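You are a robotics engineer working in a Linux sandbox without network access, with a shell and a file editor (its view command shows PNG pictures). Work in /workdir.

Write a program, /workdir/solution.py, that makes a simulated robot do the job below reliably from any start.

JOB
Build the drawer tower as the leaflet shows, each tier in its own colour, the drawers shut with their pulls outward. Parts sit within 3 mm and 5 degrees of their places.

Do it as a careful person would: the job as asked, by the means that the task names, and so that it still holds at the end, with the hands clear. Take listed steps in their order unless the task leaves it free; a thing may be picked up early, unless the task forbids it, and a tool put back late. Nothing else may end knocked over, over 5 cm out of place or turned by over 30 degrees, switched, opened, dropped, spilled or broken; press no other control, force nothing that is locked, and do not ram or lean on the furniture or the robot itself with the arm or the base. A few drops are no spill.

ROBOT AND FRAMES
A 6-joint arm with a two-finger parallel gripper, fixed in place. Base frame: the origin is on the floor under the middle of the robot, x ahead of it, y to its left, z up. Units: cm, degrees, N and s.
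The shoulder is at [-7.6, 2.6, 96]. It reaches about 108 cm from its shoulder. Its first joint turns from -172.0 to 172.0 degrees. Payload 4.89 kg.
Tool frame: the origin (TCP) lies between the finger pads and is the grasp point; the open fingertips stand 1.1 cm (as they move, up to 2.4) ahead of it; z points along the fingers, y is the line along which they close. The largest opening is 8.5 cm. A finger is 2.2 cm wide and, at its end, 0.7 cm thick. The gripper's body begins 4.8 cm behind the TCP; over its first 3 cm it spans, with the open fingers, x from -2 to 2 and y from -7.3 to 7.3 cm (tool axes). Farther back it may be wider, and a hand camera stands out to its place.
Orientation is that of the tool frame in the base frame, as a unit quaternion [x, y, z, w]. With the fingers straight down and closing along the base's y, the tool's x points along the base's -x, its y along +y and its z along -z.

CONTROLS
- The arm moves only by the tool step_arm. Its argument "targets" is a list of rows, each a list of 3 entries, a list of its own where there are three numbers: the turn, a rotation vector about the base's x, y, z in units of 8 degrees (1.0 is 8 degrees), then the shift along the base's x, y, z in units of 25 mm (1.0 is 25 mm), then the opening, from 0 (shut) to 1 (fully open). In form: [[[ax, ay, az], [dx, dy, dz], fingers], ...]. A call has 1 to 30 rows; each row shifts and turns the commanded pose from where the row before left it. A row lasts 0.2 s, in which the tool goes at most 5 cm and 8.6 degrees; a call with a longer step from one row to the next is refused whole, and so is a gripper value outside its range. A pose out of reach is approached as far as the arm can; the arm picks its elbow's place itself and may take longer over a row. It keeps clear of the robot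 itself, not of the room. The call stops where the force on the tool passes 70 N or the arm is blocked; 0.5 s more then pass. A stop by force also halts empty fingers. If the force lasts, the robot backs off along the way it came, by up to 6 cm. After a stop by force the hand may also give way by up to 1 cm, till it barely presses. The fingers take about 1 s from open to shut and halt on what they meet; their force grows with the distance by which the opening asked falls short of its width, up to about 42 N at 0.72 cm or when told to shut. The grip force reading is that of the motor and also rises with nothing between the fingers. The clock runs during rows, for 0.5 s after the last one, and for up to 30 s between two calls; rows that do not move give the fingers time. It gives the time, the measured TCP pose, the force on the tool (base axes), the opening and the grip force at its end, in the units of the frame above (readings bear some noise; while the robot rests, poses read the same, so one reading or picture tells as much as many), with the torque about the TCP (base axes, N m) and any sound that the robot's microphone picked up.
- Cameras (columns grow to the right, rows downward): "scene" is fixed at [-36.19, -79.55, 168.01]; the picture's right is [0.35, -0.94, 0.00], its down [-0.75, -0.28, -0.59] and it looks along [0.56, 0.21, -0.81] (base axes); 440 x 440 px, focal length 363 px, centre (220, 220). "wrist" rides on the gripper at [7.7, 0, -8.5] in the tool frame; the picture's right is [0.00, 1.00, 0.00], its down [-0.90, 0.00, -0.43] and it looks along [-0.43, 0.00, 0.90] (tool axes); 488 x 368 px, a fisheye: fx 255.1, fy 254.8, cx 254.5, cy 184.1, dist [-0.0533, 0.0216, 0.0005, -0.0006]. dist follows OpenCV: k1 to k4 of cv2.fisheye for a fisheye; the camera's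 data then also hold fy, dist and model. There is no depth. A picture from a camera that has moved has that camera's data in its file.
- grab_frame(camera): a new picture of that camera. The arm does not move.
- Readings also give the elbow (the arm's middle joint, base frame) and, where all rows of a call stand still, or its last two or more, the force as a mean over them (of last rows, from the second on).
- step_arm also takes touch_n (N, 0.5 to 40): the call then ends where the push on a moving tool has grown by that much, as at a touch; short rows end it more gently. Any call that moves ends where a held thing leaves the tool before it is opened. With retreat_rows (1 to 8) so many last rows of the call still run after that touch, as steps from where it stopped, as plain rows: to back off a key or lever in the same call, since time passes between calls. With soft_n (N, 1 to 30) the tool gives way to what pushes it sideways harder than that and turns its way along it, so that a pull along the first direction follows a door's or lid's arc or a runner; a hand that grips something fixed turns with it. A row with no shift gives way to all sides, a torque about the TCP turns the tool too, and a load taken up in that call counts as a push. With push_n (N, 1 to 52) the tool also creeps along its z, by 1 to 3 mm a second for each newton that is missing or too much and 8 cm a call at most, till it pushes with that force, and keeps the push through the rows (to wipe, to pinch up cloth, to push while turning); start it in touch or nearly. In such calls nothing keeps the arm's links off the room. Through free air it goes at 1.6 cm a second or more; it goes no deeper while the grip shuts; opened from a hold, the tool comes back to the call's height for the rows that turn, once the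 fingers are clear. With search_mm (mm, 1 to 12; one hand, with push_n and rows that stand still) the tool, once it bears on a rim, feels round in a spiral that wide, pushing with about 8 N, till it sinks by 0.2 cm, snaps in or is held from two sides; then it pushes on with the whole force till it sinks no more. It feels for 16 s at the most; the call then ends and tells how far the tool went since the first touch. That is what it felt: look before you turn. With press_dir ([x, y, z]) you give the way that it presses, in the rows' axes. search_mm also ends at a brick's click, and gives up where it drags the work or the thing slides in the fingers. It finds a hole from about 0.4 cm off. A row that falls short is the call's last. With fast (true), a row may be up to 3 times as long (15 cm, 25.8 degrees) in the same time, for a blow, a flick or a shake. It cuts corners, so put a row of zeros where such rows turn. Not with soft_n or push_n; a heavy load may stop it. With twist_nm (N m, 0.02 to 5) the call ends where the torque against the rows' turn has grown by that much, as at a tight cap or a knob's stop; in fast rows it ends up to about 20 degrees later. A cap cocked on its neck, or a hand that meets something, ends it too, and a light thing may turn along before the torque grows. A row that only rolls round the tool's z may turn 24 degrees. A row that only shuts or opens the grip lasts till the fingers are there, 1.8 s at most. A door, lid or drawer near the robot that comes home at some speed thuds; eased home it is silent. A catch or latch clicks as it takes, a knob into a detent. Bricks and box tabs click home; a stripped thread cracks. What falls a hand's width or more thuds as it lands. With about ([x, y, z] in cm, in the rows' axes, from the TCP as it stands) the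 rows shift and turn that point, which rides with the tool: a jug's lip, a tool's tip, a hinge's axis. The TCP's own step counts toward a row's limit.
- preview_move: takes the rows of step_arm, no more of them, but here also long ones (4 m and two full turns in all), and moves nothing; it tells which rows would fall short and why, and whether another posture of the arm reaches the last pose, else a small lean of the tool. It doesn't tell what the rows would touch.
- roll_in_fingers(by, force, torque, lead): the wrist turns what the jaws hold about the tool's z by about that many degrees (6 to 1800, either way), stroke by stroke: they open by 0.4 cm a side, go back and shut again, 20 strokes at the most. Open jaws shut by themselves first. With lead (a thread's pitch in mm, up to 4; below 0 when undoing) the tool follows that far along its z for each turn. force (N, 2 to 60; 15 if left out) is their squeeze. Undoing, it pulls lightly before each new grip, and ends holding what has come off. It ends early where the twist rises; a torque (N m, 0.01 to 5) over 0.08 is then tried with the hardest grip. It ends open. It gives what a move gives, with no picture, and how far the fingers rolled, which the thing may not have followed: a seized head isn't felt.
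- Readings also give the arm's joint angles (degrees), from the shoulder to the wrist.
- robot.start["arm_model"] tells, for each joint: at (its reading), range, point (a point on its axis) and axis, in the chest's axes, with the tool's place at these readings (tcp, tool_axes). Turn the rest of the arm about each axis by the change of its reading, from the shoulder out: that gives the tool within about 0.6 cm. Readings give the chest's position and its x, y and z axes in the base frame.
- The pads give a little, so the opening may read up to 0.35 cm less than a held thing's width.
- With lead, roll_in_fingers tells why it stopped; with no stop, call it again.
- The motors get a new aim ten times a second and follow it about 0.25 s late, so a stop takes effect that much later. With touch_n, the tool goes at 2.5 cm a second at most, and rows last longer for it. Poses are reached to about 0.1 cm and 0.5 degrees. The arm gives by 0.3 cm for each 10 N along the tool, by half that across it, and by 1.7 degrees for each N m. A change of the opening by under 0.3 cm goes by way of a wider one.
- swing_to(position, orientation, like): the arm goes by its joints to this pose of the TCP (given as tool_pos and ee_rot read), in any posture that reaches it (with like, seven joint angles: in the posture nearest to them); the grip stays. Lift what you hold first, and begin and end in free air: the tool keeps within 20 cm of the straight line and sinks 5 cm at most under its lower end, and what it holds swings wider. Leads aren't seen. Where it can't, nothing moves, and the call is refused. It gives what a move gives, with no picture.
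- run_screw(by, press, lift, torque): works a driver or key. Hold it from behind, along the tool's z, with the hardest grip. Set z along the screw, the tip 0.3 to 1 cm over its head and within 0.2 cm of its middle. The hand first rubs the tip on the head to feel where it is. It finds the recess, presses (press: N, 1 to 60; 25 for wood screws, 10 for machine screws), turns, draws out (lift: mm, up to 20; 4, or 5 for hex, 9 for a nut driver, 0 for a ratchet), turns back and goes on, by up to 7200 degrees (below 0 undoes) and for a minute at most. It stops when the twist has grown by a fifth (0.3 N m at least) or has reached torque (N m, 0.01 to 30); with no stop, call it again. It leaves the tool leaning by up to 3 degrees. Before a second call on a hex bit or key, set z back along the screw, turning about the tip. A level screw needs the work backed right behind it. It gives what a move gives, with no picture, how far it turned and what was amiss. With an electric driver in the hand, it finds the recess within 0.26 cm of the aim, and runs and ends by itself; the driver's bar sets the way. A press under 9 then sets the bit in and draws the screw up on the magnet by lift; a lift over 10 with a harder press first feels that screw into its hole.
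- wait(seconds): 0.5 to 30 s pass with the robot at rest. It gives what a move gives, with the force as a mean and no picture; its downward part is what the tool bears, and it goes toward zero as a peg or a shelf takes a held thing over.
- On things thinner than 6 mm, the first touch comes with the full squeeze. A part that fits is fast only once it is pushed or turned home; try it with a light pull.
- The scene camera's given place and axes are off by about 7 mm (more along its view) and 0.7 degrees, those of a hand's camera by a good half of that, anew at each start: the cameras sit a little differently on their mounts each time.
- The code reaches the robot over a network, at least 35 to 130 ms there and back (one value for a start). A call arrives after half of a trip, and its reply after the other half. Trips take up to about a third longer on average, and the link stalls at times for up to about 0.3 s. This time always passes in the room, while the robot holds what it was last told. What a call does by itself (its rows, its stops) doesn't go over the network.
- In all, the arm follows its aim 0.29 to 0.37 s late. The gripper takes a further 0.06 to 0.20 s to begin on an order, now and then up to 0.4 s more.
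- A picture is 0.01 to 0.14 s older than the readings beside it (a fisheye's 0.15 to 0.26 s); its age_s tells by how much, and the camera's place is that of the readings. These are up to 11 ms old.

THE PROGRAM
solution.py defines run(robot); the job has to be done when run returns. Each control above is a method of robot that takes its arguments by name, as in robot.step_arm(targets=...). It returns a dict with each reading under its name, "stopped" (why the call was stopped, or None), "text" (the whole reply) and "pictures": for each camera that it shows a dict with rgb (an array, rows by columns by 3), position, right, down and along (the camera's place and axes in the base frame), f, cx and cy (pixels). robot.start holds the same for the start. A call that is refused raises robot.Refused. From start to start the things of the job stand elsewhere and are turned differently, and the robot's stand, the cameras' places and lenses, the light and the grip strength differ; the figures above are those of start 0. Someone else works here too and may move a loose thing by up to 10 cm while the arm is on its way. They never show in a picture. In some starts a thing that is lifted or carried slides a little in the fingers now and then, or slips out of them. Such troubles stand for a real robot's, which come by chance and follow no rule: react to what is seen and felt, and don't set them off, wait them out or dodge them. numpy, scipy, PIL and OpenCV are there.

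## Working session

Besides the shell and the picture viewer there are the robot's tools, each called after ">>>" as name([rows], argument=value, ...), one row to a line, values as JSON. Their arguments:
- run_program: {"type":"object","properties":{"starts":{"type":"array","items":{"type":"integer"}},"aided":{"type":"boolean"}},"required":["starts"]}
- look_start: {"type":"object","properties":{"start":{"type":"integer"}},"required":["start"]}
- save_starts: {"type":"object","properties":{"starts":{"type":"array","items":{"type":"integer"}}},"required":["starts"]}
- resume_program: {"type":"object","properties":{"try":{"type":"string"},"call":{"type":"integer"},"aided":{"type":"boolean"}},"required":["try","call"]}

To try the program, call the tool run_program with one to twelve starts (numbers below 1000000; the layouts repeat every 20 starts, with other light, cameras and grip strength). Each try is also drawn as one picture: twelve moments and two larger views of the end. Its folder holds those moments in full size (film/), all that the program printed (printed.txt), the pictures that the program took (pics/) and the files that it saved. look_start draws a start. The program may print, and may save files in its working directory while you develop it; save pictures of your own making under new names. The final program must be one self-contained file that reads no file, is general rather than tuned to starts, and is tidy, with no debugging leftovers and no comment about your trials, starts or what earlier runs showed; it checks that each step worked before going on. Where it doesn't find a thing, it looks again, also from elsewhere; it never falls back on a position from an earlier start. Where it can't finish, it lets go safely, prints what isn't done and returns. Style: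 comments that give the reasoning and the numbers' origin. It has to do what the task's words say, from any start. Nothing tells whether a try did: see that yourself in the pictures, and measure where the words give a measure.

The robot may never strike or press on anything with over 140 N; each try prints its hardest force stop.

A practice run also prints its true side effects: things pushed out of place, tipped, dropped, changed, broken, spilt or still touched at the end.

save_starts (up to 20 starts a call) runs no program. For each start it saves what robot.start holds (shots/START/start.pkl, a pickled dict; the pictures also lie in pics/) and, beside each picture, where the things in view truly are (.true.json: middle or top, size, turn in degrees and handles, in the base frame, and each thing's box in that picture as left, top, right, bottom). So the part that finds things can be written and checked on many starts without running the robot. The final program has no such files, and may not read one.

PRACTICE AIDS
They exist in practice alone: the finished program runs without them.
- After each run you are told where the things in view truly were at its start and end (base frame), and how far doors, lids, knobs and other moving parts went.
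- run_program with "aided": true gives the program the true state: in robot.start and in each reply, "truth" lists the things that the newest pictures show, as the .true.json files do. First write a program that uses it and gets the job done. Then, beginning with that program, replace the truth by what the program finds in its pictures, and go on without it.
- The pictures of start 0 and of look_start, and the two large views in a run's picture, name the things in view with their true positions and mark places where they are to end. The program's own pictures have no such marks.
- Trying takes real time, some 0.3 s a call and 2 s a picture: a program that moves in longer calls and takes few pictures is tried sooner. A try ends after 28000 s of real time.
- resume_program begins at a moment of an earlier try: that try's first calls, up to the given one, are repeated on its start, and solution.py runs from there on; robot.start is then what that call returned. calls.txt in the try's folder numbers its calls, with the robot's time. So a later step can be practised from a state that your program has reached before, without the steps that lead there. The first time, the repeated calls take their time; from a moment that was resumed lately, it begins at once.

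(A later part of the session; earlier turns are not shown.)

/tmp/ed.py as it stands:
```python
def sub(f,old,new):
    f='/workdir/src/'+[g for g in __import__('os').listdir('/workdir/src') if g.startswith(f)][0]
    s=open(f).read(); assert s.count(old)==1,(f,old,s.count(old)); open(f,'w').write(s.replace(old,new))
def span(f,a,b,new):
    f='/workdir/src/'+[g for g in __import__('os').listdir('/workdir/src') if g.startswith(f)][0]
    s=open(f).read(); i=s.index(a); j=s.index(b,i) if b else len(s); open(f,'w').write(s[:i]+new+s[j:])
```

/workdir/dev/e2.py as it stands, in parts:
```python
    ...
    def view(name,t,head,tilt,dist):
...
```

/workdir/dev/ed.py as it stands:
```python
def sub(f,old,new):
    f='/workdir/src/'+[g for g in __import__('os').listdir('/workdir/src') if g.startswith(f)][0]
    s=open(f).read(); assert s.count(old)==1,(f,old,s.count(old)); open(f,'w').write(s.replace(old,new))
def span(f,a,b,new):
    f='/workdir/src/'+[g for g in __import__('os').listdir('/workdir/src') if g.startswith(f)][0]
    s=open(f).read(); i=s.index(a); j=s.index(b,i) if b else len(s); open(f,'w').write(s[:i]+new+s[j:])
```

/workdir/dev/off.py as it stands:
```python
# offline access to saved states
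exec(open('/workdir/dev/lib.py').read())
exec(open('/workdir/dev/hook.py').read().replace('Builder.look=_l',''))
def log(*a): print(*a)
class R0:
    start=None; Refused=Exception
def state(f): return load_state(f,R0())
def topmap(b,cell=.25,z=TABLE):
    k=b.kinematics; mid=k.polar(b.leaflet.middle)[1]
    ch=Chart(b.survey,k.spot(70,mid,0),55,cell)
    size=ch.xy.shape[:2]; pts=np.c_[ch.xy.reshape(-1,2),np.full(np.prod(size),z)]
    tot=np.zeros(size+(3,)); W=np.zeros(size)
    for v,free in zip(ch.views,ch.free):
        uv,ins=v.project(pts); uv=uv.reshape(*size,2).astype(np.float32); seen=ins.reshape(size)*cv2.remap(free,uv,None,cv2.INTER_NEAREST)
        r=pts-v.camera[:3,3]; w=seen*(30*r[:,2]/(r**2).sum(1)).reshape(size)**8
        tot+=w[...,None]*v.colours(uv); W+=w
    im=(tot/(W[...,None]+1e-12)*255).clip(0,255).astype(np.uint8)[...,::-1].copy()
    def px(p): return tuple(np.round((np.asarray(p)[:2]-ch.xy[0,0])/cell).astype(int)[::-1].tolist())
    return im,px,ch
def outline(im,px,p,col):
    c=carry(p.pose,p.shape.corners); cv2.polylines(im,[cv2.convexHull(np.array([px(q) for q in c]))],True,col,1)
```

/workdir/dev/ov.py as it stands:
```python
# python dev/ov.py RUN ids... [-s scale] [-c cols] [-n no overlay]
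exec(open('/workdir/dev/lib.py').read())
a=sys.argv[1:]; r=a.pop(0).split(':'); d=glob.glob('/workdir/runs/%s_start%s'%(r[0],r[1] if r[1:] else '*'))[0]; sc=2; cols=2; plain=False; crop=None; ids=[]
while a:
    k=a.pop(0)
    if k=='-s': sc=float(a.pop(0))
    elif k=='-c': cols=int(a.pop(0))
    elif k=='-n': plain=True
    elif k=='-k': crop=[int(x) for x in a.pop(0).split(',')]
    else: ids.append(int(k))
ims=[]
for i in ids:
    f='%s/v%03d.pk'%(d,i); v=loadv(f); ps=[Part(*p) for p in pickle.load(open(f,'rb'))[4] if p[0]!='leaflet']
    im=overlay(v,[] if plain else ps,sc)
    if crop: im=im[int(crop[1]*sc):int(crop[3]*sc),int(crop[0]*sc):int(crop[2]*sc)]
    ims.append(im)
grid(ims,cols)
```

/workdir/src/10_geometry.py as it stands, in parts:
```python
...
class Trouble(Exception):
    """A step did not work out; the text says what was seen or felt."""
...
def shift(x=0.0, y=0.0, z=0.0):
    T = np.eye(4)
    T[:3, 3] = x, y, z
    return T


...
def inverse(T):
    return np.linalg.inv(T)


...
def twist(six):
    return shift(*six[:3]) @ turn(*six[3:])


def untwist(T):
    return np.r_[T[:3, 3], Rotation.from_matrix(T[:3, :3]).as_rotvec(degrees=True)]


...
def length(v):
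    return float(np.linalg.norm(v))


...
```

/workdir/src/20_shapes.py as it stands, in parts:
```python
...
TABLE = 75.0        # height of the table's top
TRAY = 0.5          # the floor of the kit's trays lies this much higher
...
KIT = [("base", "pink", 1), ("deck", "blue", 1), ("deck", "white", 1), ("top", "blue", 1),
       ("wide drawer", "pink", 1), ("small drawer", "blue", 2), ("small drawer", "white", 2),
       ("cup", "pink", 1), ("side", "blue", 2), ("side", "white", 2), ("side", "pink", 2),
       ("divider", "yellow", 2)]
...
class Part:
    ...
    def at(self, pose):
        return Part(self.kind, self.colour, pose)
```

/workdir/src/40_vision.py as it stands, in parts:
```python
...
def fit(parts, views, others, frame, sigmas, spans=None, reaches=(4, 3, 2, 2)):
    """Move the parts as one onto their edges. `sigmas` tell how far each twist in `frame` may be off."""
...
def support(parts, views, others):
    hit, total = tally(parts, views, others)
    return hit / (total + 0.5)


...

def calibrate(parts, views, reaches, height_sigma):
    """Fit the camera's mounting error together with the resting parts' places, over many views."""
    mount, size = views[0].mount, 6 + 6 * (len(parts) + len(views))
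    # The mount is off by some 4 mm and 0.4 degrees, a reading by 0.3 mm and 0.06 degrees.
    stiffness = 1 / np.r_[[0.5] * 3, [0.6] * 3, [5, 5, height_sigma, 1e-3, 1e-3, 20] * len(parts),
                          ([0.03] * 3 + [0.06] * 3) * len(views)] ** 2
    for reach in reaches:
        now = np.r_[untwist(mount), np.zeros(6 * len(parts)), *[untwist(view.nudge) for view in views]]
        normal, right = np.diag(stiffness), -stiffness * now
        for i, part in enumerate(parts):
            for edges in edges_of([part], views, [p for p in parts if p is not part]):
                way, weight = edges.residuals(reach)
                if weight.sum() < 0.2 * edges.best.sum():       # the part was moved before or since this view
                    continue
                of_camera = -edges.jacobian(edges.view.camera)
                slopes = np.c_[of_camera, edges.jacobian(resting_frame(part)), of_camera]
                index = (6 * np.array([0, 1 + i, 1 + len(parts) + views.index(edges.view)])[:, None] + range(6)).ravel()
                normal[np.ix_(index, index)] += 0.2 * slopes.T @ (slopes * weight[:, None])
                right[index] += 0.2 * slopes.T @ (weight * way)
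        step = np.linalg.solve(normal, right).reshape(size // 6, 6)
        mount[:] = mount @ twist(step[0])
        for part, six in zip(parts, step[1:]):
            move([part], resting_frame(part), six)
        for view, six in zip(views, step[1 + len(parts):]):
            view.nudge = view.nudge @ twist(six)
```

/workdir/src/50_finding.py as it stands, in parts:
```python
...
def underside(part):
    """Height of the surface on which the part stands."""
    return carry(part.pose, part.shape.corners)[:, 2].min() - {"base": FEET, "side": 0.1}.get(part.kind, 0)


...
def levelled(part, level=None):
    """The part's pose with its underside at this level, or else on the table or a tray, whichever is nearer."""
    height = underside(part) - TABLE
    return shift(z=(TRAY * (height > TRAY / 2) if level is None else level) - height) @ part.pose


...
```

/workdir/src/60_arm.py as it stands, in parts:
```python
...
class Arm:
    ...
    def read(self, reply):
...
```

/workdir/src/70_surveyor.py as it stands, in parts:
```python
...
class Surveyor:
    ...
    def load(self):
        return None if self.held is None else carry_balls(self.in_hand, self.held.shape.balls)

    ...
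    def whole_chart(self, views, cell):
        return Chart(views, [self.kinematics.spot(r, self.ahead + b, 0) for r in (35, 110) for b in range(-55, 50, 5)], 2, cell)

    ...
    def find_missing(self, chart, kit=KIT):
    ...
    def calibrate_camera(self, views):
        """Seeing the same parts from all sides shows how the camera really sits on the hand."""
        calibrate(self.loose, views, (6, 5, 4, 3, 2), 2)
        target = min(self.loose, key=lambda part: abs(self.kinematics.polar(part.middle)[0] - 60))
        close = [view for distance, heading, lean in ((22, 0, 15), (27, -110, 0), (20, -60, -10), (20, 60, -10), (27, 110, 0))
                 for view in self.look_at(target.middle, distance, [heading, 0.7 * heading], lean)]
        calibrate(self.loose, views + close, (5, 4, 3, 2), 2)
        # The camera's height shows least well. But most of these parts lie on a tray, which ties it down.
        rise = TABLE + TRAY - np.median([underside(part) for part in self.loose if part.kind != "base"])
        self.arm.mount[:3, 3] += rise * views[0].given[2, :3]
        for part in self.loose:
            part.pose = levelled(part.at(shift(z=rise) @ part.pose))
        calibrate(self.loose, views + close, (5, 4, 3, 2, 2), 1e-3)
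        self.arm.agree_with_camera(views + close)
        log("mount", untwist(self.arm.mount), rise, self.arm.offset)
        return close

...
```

View /workdir/v/a.png

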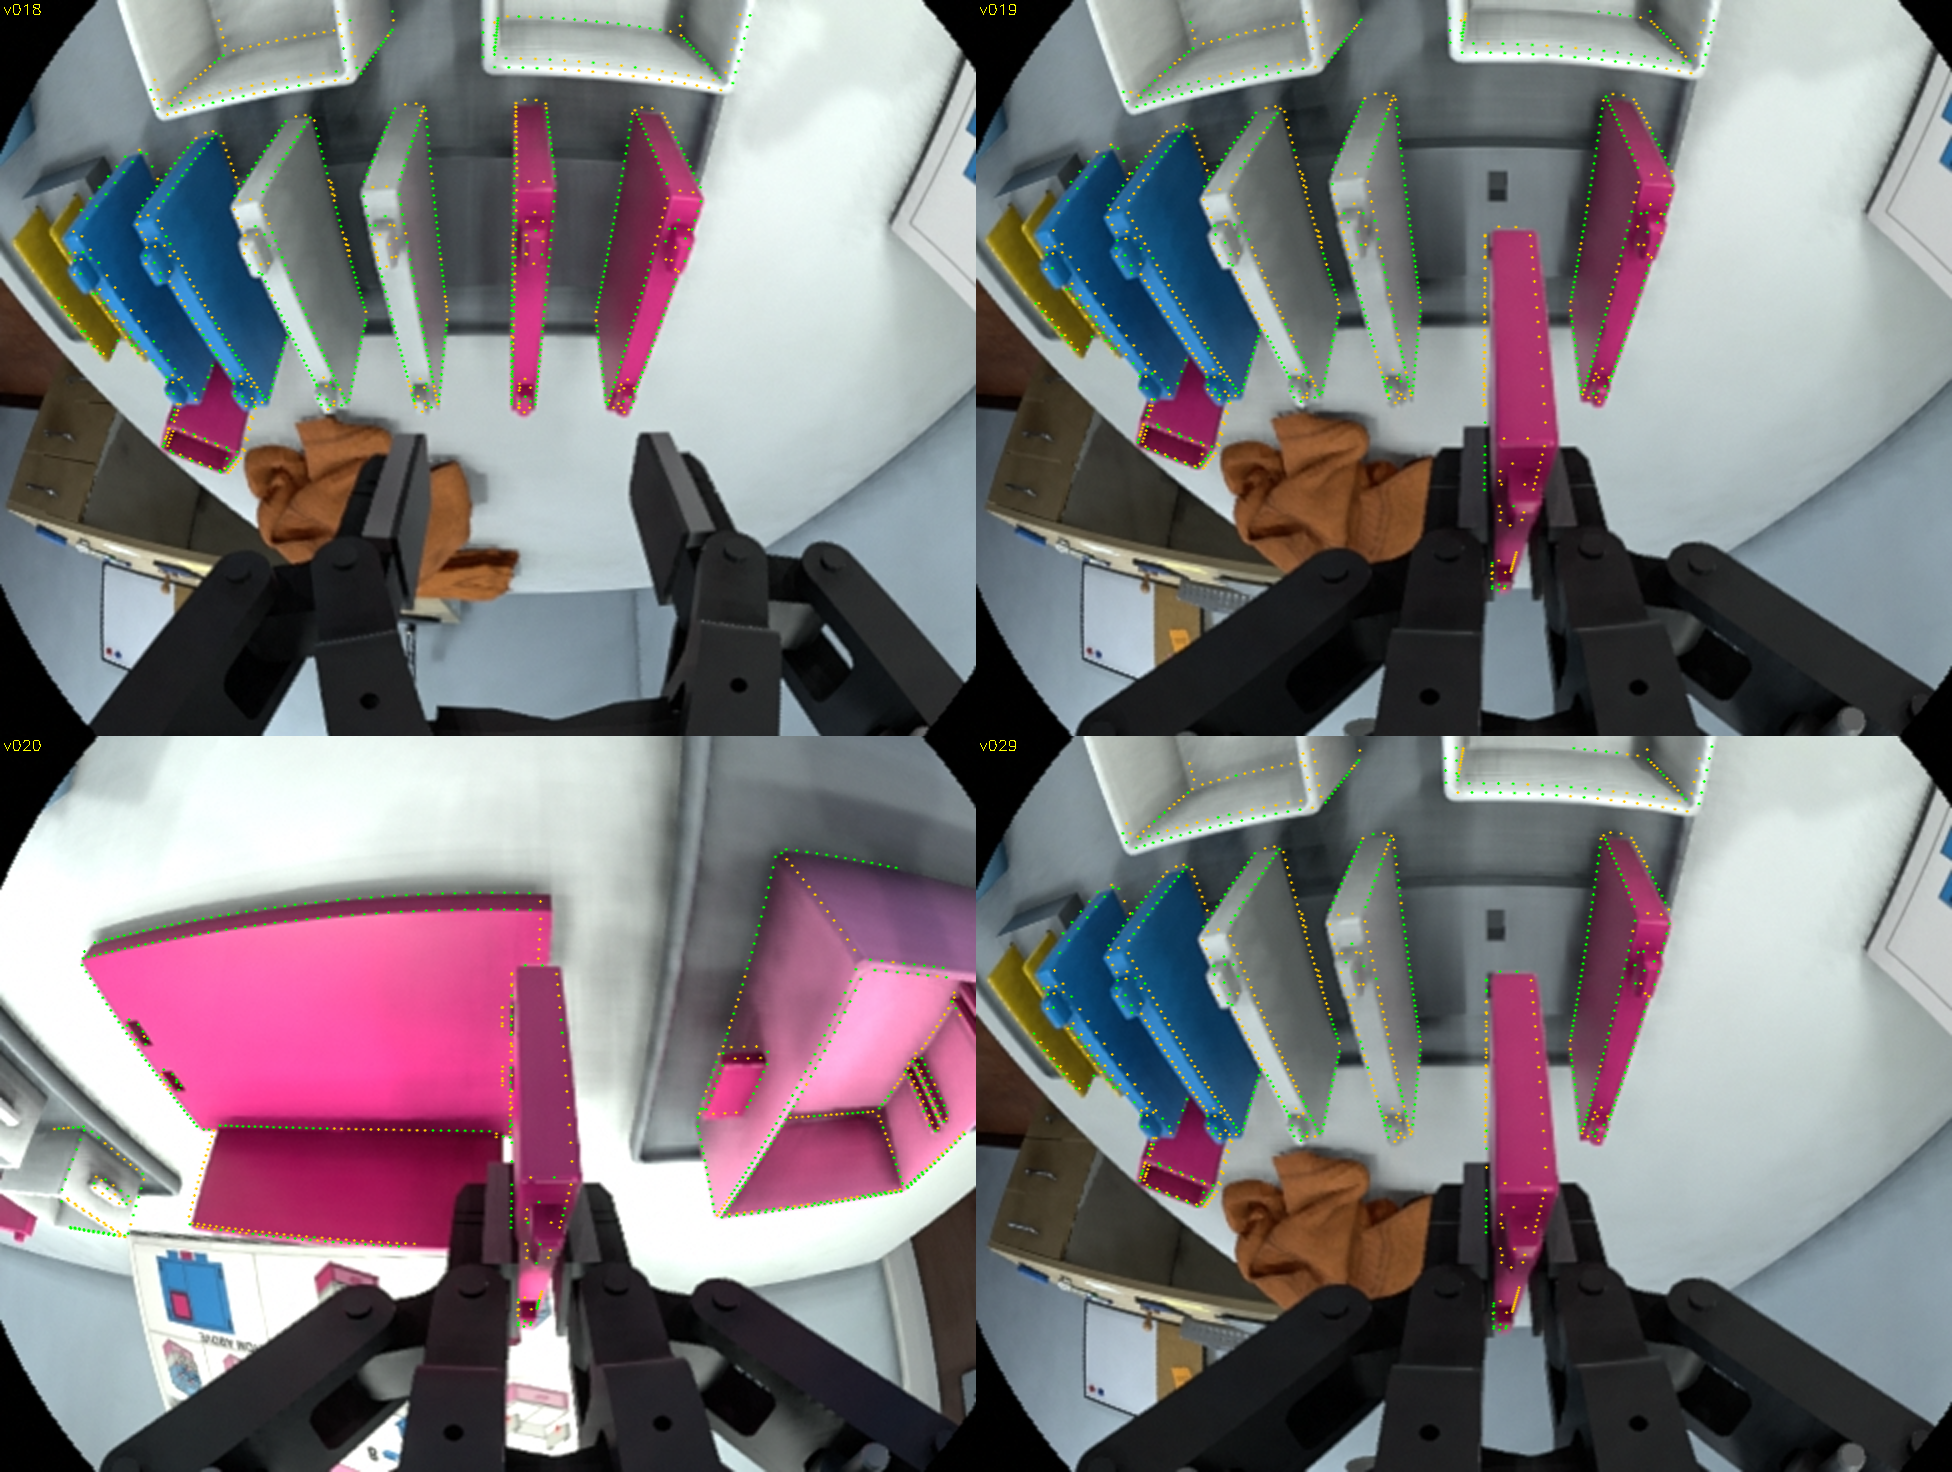

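```bash
cd /workdir && grep -h mount runs/029*/log.txt runs/030*/log.txt runs/028*/log.txt; sed -n '1,/STEP 1 /p' runs/030_start2/log.txt | cut -c1-150; cat dev/t13.py; python dev/ov.py 030:2 9 10 11 12 13 17 -s 1.5 -c 3
```

```text
mount [-0.23 -0.09 -0.78  0.03  0.11 -0.1 ] 0.01863002521398016 [0.   0.06 0.  ]
mount [ 0.21  0.43  0.2   0.49 -0.09 -0.3 ] -0.10522940837918782 [-0.05  0.01  0.  ]
mount [ 0.05  0.58  0.43 -0.24  0.14 -0.32] -0.036037924735126126 [-0.04  0.04  0.  ]
mount [-0.23 -0.09 -0.78  0.04  0.1  -0.1 ] 0.05819493841018186 [0.   0.05 0.  ]
mount [ 0.23  0.02 -0.57  0.26  0.27 -0.11] 0.01415734578996819 [0.05 0.01 0.  ]
mount [ 0.08  0.14  0.14 -0.15  0.24 -0.1 ] -0.23172989609301453 [0.   0.05 0.  ]
mount [-0.47  0.2   0.63 -0.12  0.28 -0.2 ] 0.0064417023696705655 [-0.06 -0.01  0.  ]
mount [-0.23 -0.08 -0.78  0.05  0.09 -0.1 ] 0.08465323723601159 [0.   0.05 0.  ]
mount [ 0.22  0.43  0.2   0.52 -0.12 -0.28] -0.09054502709395251 [-0.05 -0.    0.  ]
mount [ 0.05  0.61  0.45 -0.15  0.15 -0.34] -0.053041717023262436 [-0.04  0.03  0.  ]
mount [-0.47  0.2   0.63 -0.12  0.28 -0.2 ] 0.0064417023696705655 [-0.06 -0.01  0.  ]
  refit 9 pink base 0.96 34.6 [ 0.08 -0.01 -0.    0.   -0.   -0.11]
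  refit 13 blue deck 0.91 36.3 [-0.06 -0.02  0.01  0.   -0.    0.11]
  refit 9 white deck 0.86 26.0 [ 0.   -0.01  0.01  0.   -0.   -0.03]
  refit 12 blue top 0.77 33.6 [-0.    0.   -0.01  0.    0.    0.  ]
  refit 12 pink wide drawer 0.86 14.3 [ 0.    0.02  0.01 -0.   -0.   -0.09]
search: lacking []
STEP 0 ('base', 'pink') 65.7 call 27
place 151 1.8 81.0 -53 0 3.9
place 122 3.6 78.0 -52 0 1.6
place 111 3.7 81.0 -55 0 2.8
place 93 4.2 79.5 -53 30 3.2
place 71 4.8 81.0 -50 0 0.7
place 66 5.0 78.0 -54 0 1.1
place 48 6.2 76.5 -53 30 1.6
place 41 6.4 79.5 -52 -30 1.4
place 36 6.4 79.5 -55 30 2.5
place 26 6.6 78.0 -56 0 1.0
place 20 7.1 84.0 -55 15 1.6
place 10 7.4 81.0 -55 -30 2.0
  refit 14 pink base 0.94 49.2 [-0.07  0.12  0.03 -0.    0.    0.06]
  gripped 0.37 22.9 [-0.72 -0.39  0.98] [ 0.08  0.06 -0.03 -0.    0.34  0.11]
  lifted 0.37 [ 0.07  0.36 -3.53] 112.8
  held 15 pink base 0.54 0.69 MOVED [-0.    0.01 -0.24  0.1  -0.29 -0.05]
  held 16 pink base 0.59 0.79 MOVED [-0.02  0.05  0.05  1.3  -0.64  0.02]
  refit 17 pink base 0.95 62.5 [ 0.02 -0.04  0.02  0.    0.   -0.11]
STEP 1 ('side', 'pink') 135.0 call 54
# offline replay of take_stock on saved surveys
exec(open('/workdir/dev/lib.py').read())
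def log(*a): pass
def truth(st):
    out={}
    for f in glob.glob('/workdir/shots/%d/pics/*.true.json'%(st%20)):
        for t in json.load(open(f))['things']: out[tuple(t['centre'])]=t
    return list(out.values())
class R: pass
for run in sys.argv[1:]:
    t0=time.time(); st=int(run.split('start')[1]); r=R(); r.start=pickle.load(open('shots/%d/start.pkl'%(st%20),'rb'))
    b=Builder(r); fs=sorted(glob.glob('runs/%s/v*.pk'%run))[:13]
    V=[loadv(f,b.arm.mount) for f in fs]; b.views=V[:8]
    b.leaflet=find_leaflet([View(r.start['pictures']['scene'],np.eye(4))],b.kinematics.hub)
    b.find_missing(b.whole_chart(V[:8],.5),KIT[:5]); first=[p.kind for p in b.loose]
    if len(V)>8:
        it=iter(V[8:]); b.look_at=lambda *a:[v for v in [next(it,None)] if v]
        b.calibrate_camera(V[:8]); b.find_missing(b.whole_chart(V,.35),KIT)
        err=[]
        for t in truth(st):
            p=min(b.loose,key=lambda p:length(p.middle-t['centre'])); d=p.middle-t['centre']; y=wrap(yaw_of(p.pose)-t['yaw'])
            if p.kind in ALIKE: y=wrap(2*y)/2
            if length(d)>.2 or abs(y)>1.5: err.append((t['name'],d.round(2),round(y)))
        sc=sorted((round(judge(p,nearest_views(p,V,4),b.things(p)),2),str(p)) for p in b.loose)
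        print(run,len(first),'missing',[k for k in KIT if b.missing(*k)],err,[(float(a),c) for a,c in sc[:3]],untwist(b.arm.mount),round(time.time()-t0))
    else: print(run,first)
```

View /workdir/v/a.png

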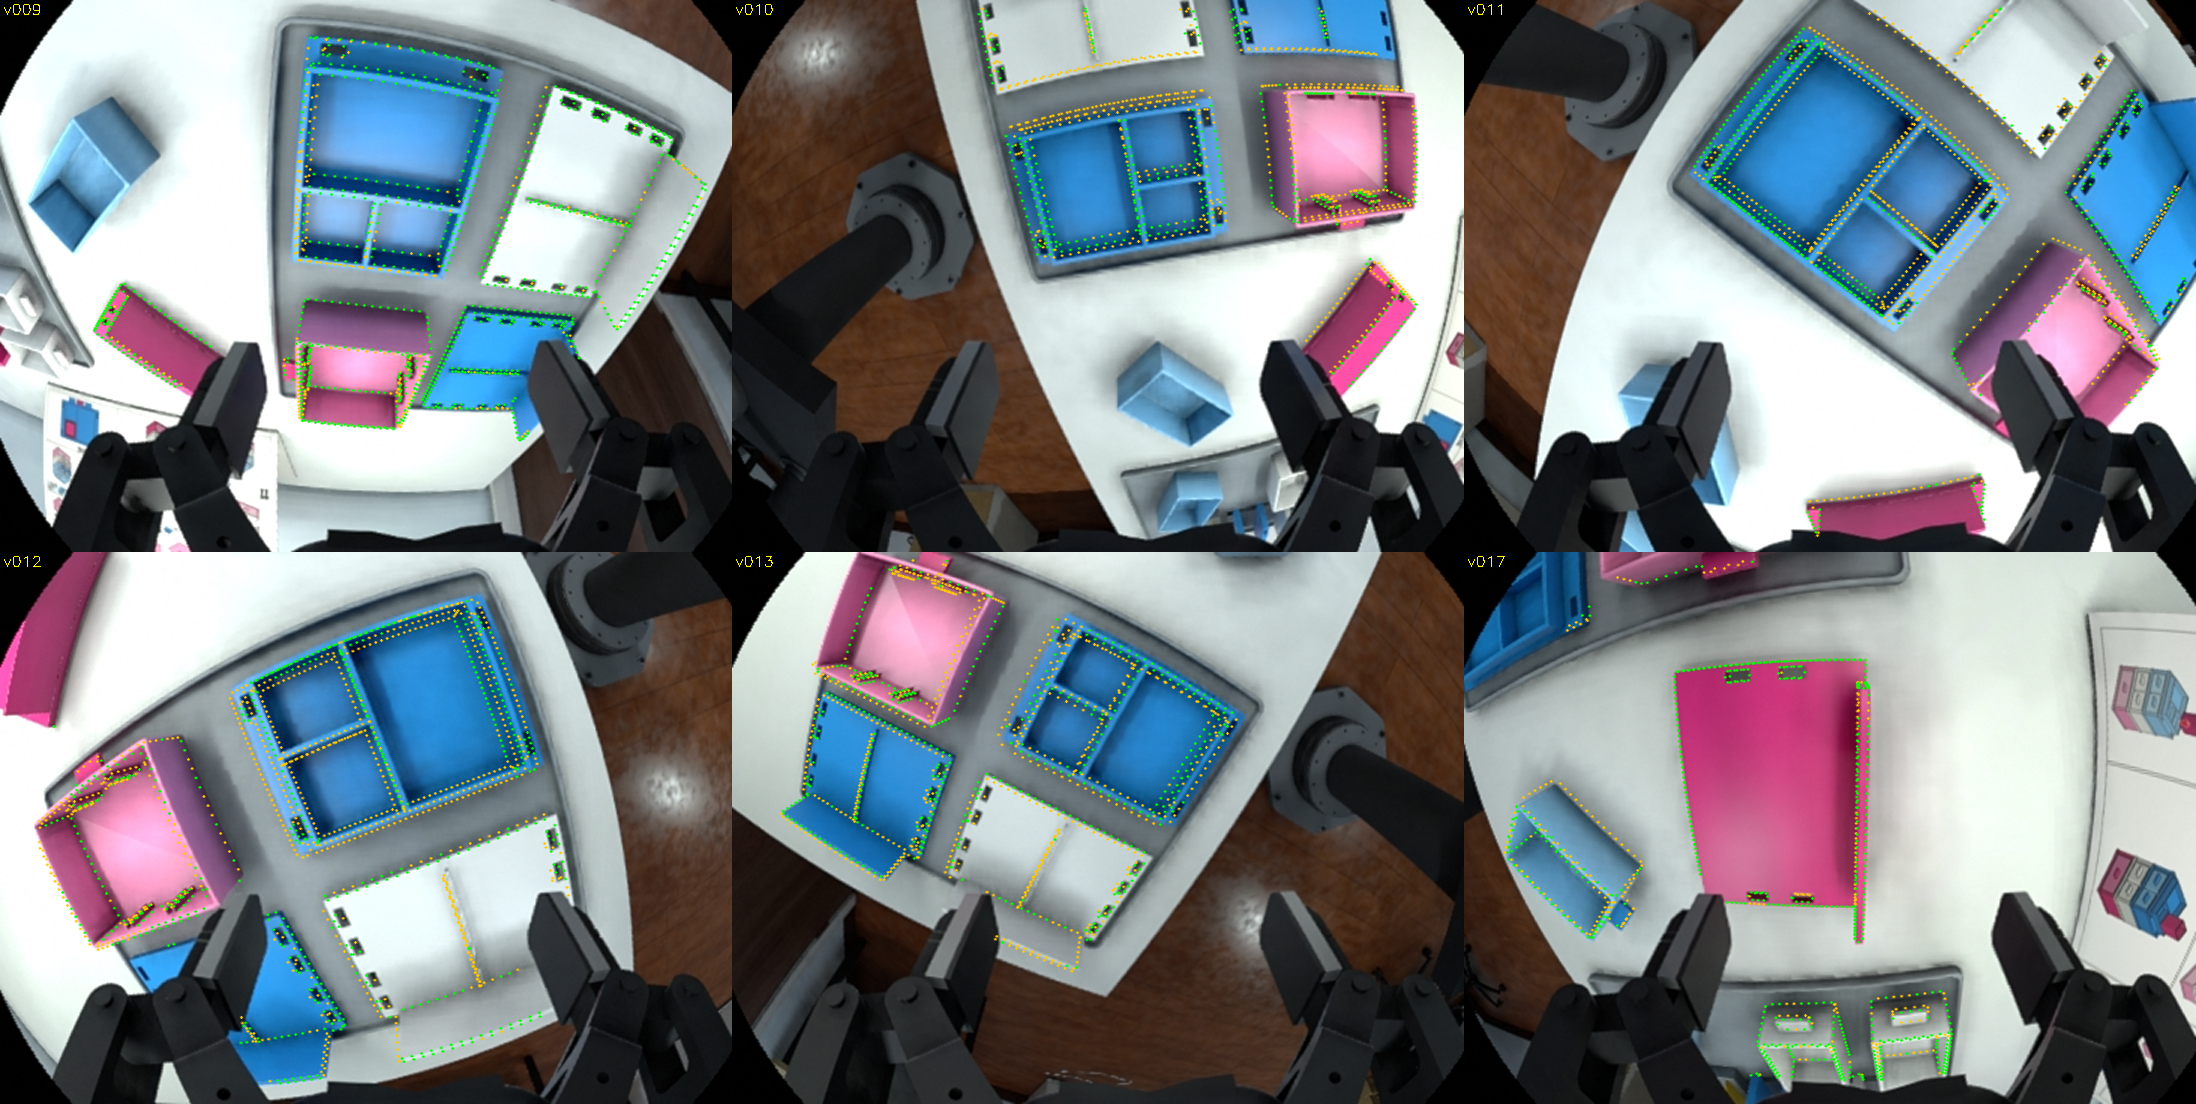

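```bash
cd /workdir && cat > dev/t35.py <<'X'
# calibration replay: old vs new
exec(open('/workdir/dev/off.py').read())
def log(*a): pass
def truth(st):
    out={}
    for f in glob.glob('/workdir/shots/%d/pics/*.true.json'%(st%20)):
        for t in json.load(open(f))['things']: out[tuple(t['centre'])]=t
    return list(out.values())
def align(view,parts):
    trials=[p.at(p.pose) for p in parts]
    frame=shift(*np.mean([p.middle for p in parts],0))
    fit(trials,[view],[],frame,(1,1,0.5,0.2,0.2,0.6),(0.9,0.9,0.5,0,0,0),(3,2,2))
    view.nudge=inverse(view.given@view.mount)@parts[0].pose@inverse(trials[0].pose)@view.camera
def quality(parts,V):
    for v in V: v.nudge=np.eye(4)
    return np.array([support(parts,[v],[]) for v in V[8:13]])
def old(b,views,close):
    calibrate(b.loose,views,(6,5,4,3,2),2)
    calibrate(b.loose,views+close,(5,4,3,2),2)
    return tie(b,views,close,(5,4,3,2,2))
def tie(b,views,close,re):
    rise=TABLE+TRAY-np.median([underside(p) for p in b.loose if p.kind!='base'])
    b.arm.mount[:3,3]+=rise*views[0].given[2,:3]
    for p in b.loose: p.pose=levelled(p.at(shift(z=rise)@p.pose))
    calibrate(b.loose,views+close,re,1e-3); return rise
def new(b,views,close):
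    calibrate(b.loose,views,(6,5,4,3,2),2)
    for _ in range(2):
        for v in close: align(v,b.loose)
        calibrate(b.loose,views+close,(3,3,2),2)
    return tie(b,views,close,(4,3,2,2))
for f in sys.argv[1:]:
    b=state(f); n=int(f.split('start')[1].split('/')[0]) if 'start' in f else int(f.split('/')[1][:-3]); V=b.survey[:13]
    b.arm.mount[:]=np.eye(4)
    for v in V: v.nudge=np.eye(4)
    b.loose=[]; b.vacated=[]; b.find_missing(b.whole_chart(V[:8],.5),KIT[:5]); first=[p.at(p.pose) for p in b.loose]
    for m in (old,new):
        t0=time.time(); b.arm.mount[:]=np.eye(4); b.loose=[p.at(p.pose) for p in first]
        for v in V: v.nudge=np.eye(4)
        rise=m(b,V[:8],V[8:])
        e=[min((p.middle-t['centre'] for t in truth(n)),key=length) for p in b.loose]; e=np.array([x for x in e if length(x)<1])
        print(n,m.__name__,len(first),untwist(b.arm.mount),'rise %.2f'%rise,'q',quality(b.loose,V),'err',np.abs(e).max(0),round(time.time()-t0),flush=True)
X
(python dev/t35.py runs/030_start2/s00.st runs/030_start18/s00.st runs/030_start0/s00.st runs/029_start3/s00.st st/1.st st/4.st > /tmp/a.txt 2>&1 & python dev/t35.py st/5.st runs/029_start14/s00.st runs/030_start15/s00.st st/6.st st/7.st st/8.st > /tmp/b.txt 2>&1; wait); cat /tmp/a.txt /tmp/b.txt
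```

```text
2 old 5 [-0.47  0.2   0.63 -0.12  0.28 -0.2 ] rise 0.01 q [0.92 0.71 0.39 0.75 0.66] err [0.13 0.09 0.06] 3
2 new 5 [-0.58  0.06  0.62 -0.24  0.28 -0.04] rise -0.04 q [0.94 0.9  0.89 0.87 0.91] err [0.06 0.09 0.06] 3
18 old 5 [ 0.08  0.14  0.14 -0.15  0.24 -0.1 ] rise -0.23 q [0.92 0.88 0.86 0.84 0.89] err [0.04 0.05 0.06] 2
18 new 5 [ 0.08  0.13  0.14 -0.15  0.24 -0.1 ] rise -0.06 q [0.91 0.9  0.86 0.84 0.89] err [0.04 0.05 0.06] 3
0 old 4 [-0.23 -0.09 -0.78  0.04  0.1  -0.1 ] rise 0.06 q [0.96 0.94 0.92 0.93 0.93] err [0.05 0.09 0.07] 2
0 new 4 [-0.23 -0.09 -0.78  0.04  0.1  -0.1 ] rise 0.01 q [0.96 0.94 0.92 0.93 0.93] err [0.05 0.09 0.07] 3
3 old 5 [ 0.05  0.58  0.43 -0.24  0.14 -0.32] rise -0.04 q [0.91 0.91 0.9  0.89 0.9 ] err [0.04 0.05 0.06] 3
3 new 5 [ 0.05  0.58  0.43 -0.24  0.14 -0.32] rise -0.04 q [0.91 0.91 0.9  0.88 0.9 ] err [0.04 0.05 0.06] 3
1 old 4 [-0.42  0.27 -0.68  0.32 -0.17 -0.18] rise -0.03 q [0.93 0.95 0.84 0.91 0.93] err [0.07 0.08 0.07] 2
1 new 4 [-0.42  0.27 -0.68  0.32 -0.17 -0.18] rise -0.03 q [0.93 0.95 0.84 0.9  0.93] err [0.07 0.08 0.07] 2
4 old 5 [-0.33  0.13 -0.05 -0.06  0.16 -0.12] rise 0.07 q [0.91 0.86 0.88 0.84 0.85] err [0.07 0.04 0.07] 1
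4 new 5 [-0.33  0.13 -0.05 -0.06  0.16 -0.12] rise 0.04 q [0.91 0.86 0.88 0.84 0.85] err [0.07 0.04 0.07] 2
5 old 3 [ 0.28  0.41  0.73  0.49 -0.71  0.02] rise -0.08 q [0.85 0.66 0.34 0.51 0.86] err [0.01 0.05 0.53] 1
5 new 3 [ 0.08 -0.07  1.01 -0.06 -0.48  0.2 ] rise 0.07 q [0.93 0.95 0.87 0.93 0.91] err [0.06 0.1  0.03] 1
14 old 5 [ 0.21  0.43  0.2   0.49 -0.09 -0.3 ] rise -0.11 q [0.84 0.83 0.89 0.88 0.83] err [0.04 0.05 0.06] 2
14 new 5 [ 0.21  0.43  0.2   0.5  -0.09 -0.3 ] rise -0.11 q [0.84 0.83 0.89 0.88 0.83] err [0.04 0.05 0.06] 2
15 old 4 [ 0.23  0.02 -0.57  0.26  0.27 -0.11] rise 0.01 q [0.95 0.94 0.91 0.9  0.9 ] err [0.04 0.06 0.07] 2
15 new 4 [ 0.23  0.02 -0.57  0.26  0.27 -0.11] rise 0.01 q [0.95 0.94 0.91 0.9  0.9 ] err [0.04 0.06 0.07] 3
6 old 5 [-0.13  0.27  0.11 -0.19  0.39  0.03] rise -0.03 q [0.92 0.87 0.95 0.94 0.86] err [0.03 0.06 0.07] 1
6 new 5 [-0.13  0.27  0.11 -0.19  0.39  0.03] rise -0.03 q [0.92 0.87 0.95 0.94 0.86] err [0.04 0.06 0.07] 2
7 old 5 [ 0.06  0.18 -0.39  0.01  0.07 -0.31] rise -0.02 q [0.95 0.94 0.87 0.93 0.91] err [0.05 0.07 0.07] 4
7 new 5 [ 0.06  0.18 -0.39  0.01  0.07 -0.31] rise -0.02 q [0.95 0.94 0.87 0.93 0.91] err [0.05 0.07 0.07] 4
8 old 5 [ 0.06  0.22  0.25 -0.43  0.57 -0.69] rise 0.36 q [0.93 0.83 0.68 0.96 0.89] err [0.06 0.08 0.07] 1
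8 new 5 [ 0.09  0.3   0.27 -0.36  0.58 -0.69] rise -0.01 q [0.97 0.96 0.96 0.96 0.9 ] err [0.11 0.06 0.07] 2
```

```bash
cd /workdir && python - <<'X'
exec(open('/workdir/dev/ed.py').read())
sub('40','def calibrate(parts, views, reaches, height_sigma):','''def align(view, parts):
    """Search for the camera's error in this one view, so that no edge is taken for its neighbour."""
    trials = [part.at(part.pose) for part in parts]
    fit(trials, [view], [], shift(*np.mean([part.middle for part in parts], 0)),
        (1, 1, 0.5, 0.2, 0.2, 0.6), (1.3, 1.3, 0.6, 0, 0, 0), (3, 2, 2))
    view.nudge = inverse(view.given @ view.mount) @ parts[0].pose @ inverse(trials[0].pose) @ view.camera


def calibrate(parts, views, reaches, height_sigma):''')
sub('70','''        calibrate(self.loose, views + close, (5, 4, 3, 2), 2)
''','''        for _ in range(3):
            for view in close:
                align(view, self.loose)
            calibrate(self.loose, views + close, (4, 3, 2), 2)
''')
sub('70','''        calibrate(self.loose, views + close, (5, 4, 3, 2, 2), 1e-3)
''','''        calibrate(self.loose, views + close, (4, 3, 2, 2), 1e-3)
        # Sound views score 0.83 and more, even if one of the parts has been moved meanwhile 0.6.
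        if len(close) < 3 or min(support(self.loose, [view], []) for view in close) < 0.55:
            raise Trouble("the hand camera's pictures do not agree with each other")
''')
X
cat > dev/t36.py <<'X'
# calibration under synthetic mount errors
exec(open('/workdir/dev/off.py').read())
def log(*a): pass
for n in map(int,sys.argv[1:]):
    b=state('st/%d.st'%n); V=b.survey[:13]; given=[v.given.copy() for v in V]; rng=np.random.default_rng(n); ref=None; out=''
    for k in range(5):
        E=np.eye(4) if k==0 else twist(rng.normal(size=6)*([.5]*3+[.4]*3))
        for v,g in zip(V,given): v.nudge=np.eye(4); v.given=g if k==0 else g@ref@inverse(E)
        b.arm.mount[:]=np.eye(4); b.loose=[]; b.vacated=[]; b.find_missing(b.whole_chart(V[:8],.5),KIT[:5]); m=len(b.loose)
        it=iter(V[8:]); b.look_at=lambda *a:[v for v in [next(it,None)] if v]
        try:
            if m<3: raise Trouble
            b.calibrate_camera(V[:8]); ok=''
        except Trouble: ok='TROUBLE'
        if k==0: ref=b.arm.mount.copy(); out+='%d: %d q%.2f %s|'%(n,m,min(support(b.loose,[v],[]) for v in V[8:]),ok); continue
        e=untwist(inverse(E)@b.arm.mount); bad=np.abs(e).max()>.06
        out+=' %d %.1f %s%s;'%(m,length(E[:3,3]),ok,(' BAD %s %s q%.2f'%(untwist(E),e,min(support(b.loose,[v],[]) for v in V[8:]) if m else 0)) if bad else '')
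    print(out,flush=True)
X
(timeout 560 python dev/t36.py 0 1 2 3 4 5 6 7 8 9 > /tmp/a.txt 2>&1 & timeout 560 python dev/t36.py 10 11 12 13 14 15 16 17 18 19 > /tmp/b.txt 2>&1; wait); cat /tmp/a.txt /tmp/b.txt
```

```text
0: 5 q0.86 | 5 0.3 ; 4 0.9 ; 5 1.3 ; 5 0.6 ;
1: 4 q0.84 | 5 0.5 ; 5 0.4 ; 5 0.4 ; 5 0.4 ;
2: 5 q0.87 | 4 0.3  BAD [ 0.09 -0.26 -0.21 -0.98  0.72  0.46] [-0.01  0.02  0.01  0.06  0.02 -0.01] q0.86; 5 0.4 ; 5 0.5 ; 5 0.6 ;
3: 5 q0.87 | 4 1.6  BAD [ 1.02 -1.28  0.21 -0.23 -0.18 -0.09] [-0.03 -0.1   0.06 -0.12  0.02  0.04] q0.59; 5 1.1 ; 5 0.6 ; 5 0.5 ;
4: 5 q0.84 | 5 0.9 ; 4 0.9 ; 4 0.8 ; 5 0.6 ;
5: 3 q0.88 | 5 0.8 ; 4 0.6 ; 5 0.9 ; 5 0.5 ;
6: 5 q0.86 | 2 1.6 TROUBLE BAD [ 0.53  0.89 -1.28 -0.06  0.41  0.54] [-0.54 -0.88  1.27  0.06 -0.41 -0.54] q0.00; 5 0.8 ; 5 0.5 ; 5 0.8 ;
7: 5 q0.87 | 5 0.2 ; 5 0.7 ; 5 0.5 ; 4 1.5 ;
10: 5 q0.91 | 5 0.8  BAD [-0.55 -0.36 -0.39  0.11 -0.1   0.05] [-0.    0.03  0.02  0.05  0.06 -0.2 ] q0.91; 5 0.6  BAD [ 0.42  0.43  0.24 -0.18 -0.3  -0.33] [-0.01  0.03  0.01  0.05  0.06 -0.2 ] q0.91; 5 0.5  BAD [-0.17 -0.03 -0.49 -0.45  0.12 -0.74] [ 0.01  0.03  0.03  0.05  0.02 -0.16] q0.91; 5 0.5  BAD [-0.09  0.21 -0.49 -0.45 -0.3   0.26] [-0.01  0.03  0.02  0.06  0.06 -0.2 ] q0.92;
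11: 5 q0.90 | 5 0.9 ; 5 0.5 ; 5 0.4 ; 5 0.6 ;
12: 5 q0.85 | 5 0.6 ; 5 0.7 ; 5 1.1 ; 5 0.5 ;
13: 5 q0.89 | 4 1.9 ; 5 0.9 ; 5 0.5 ; 4 1.1 ;
14: 5 q0.79 | 3 1.0 TROUBLE BAD [ 0.35 -0.49 -0.79 -1.17 -0.14  0.5 ] [-0.05 -0.01  0.06  0.08  0.12 -0.12] q0.00; 5 0.6 ; 5 1.4 ; 3 1.4 ;
15: 4 q0.86 | 5 0.9 ; 5 0.9 ; 5 0.2 ; 4 0.8 ;
16: 5 q0.88 | 5 0.7 ; 5 0.8 ; 5 0.6 ; 5 1.3 ;
17: 5 q0.88 | 5 0.6 ; 5 0.6 ; 5 1.4 ; 4 0.7 ;
```

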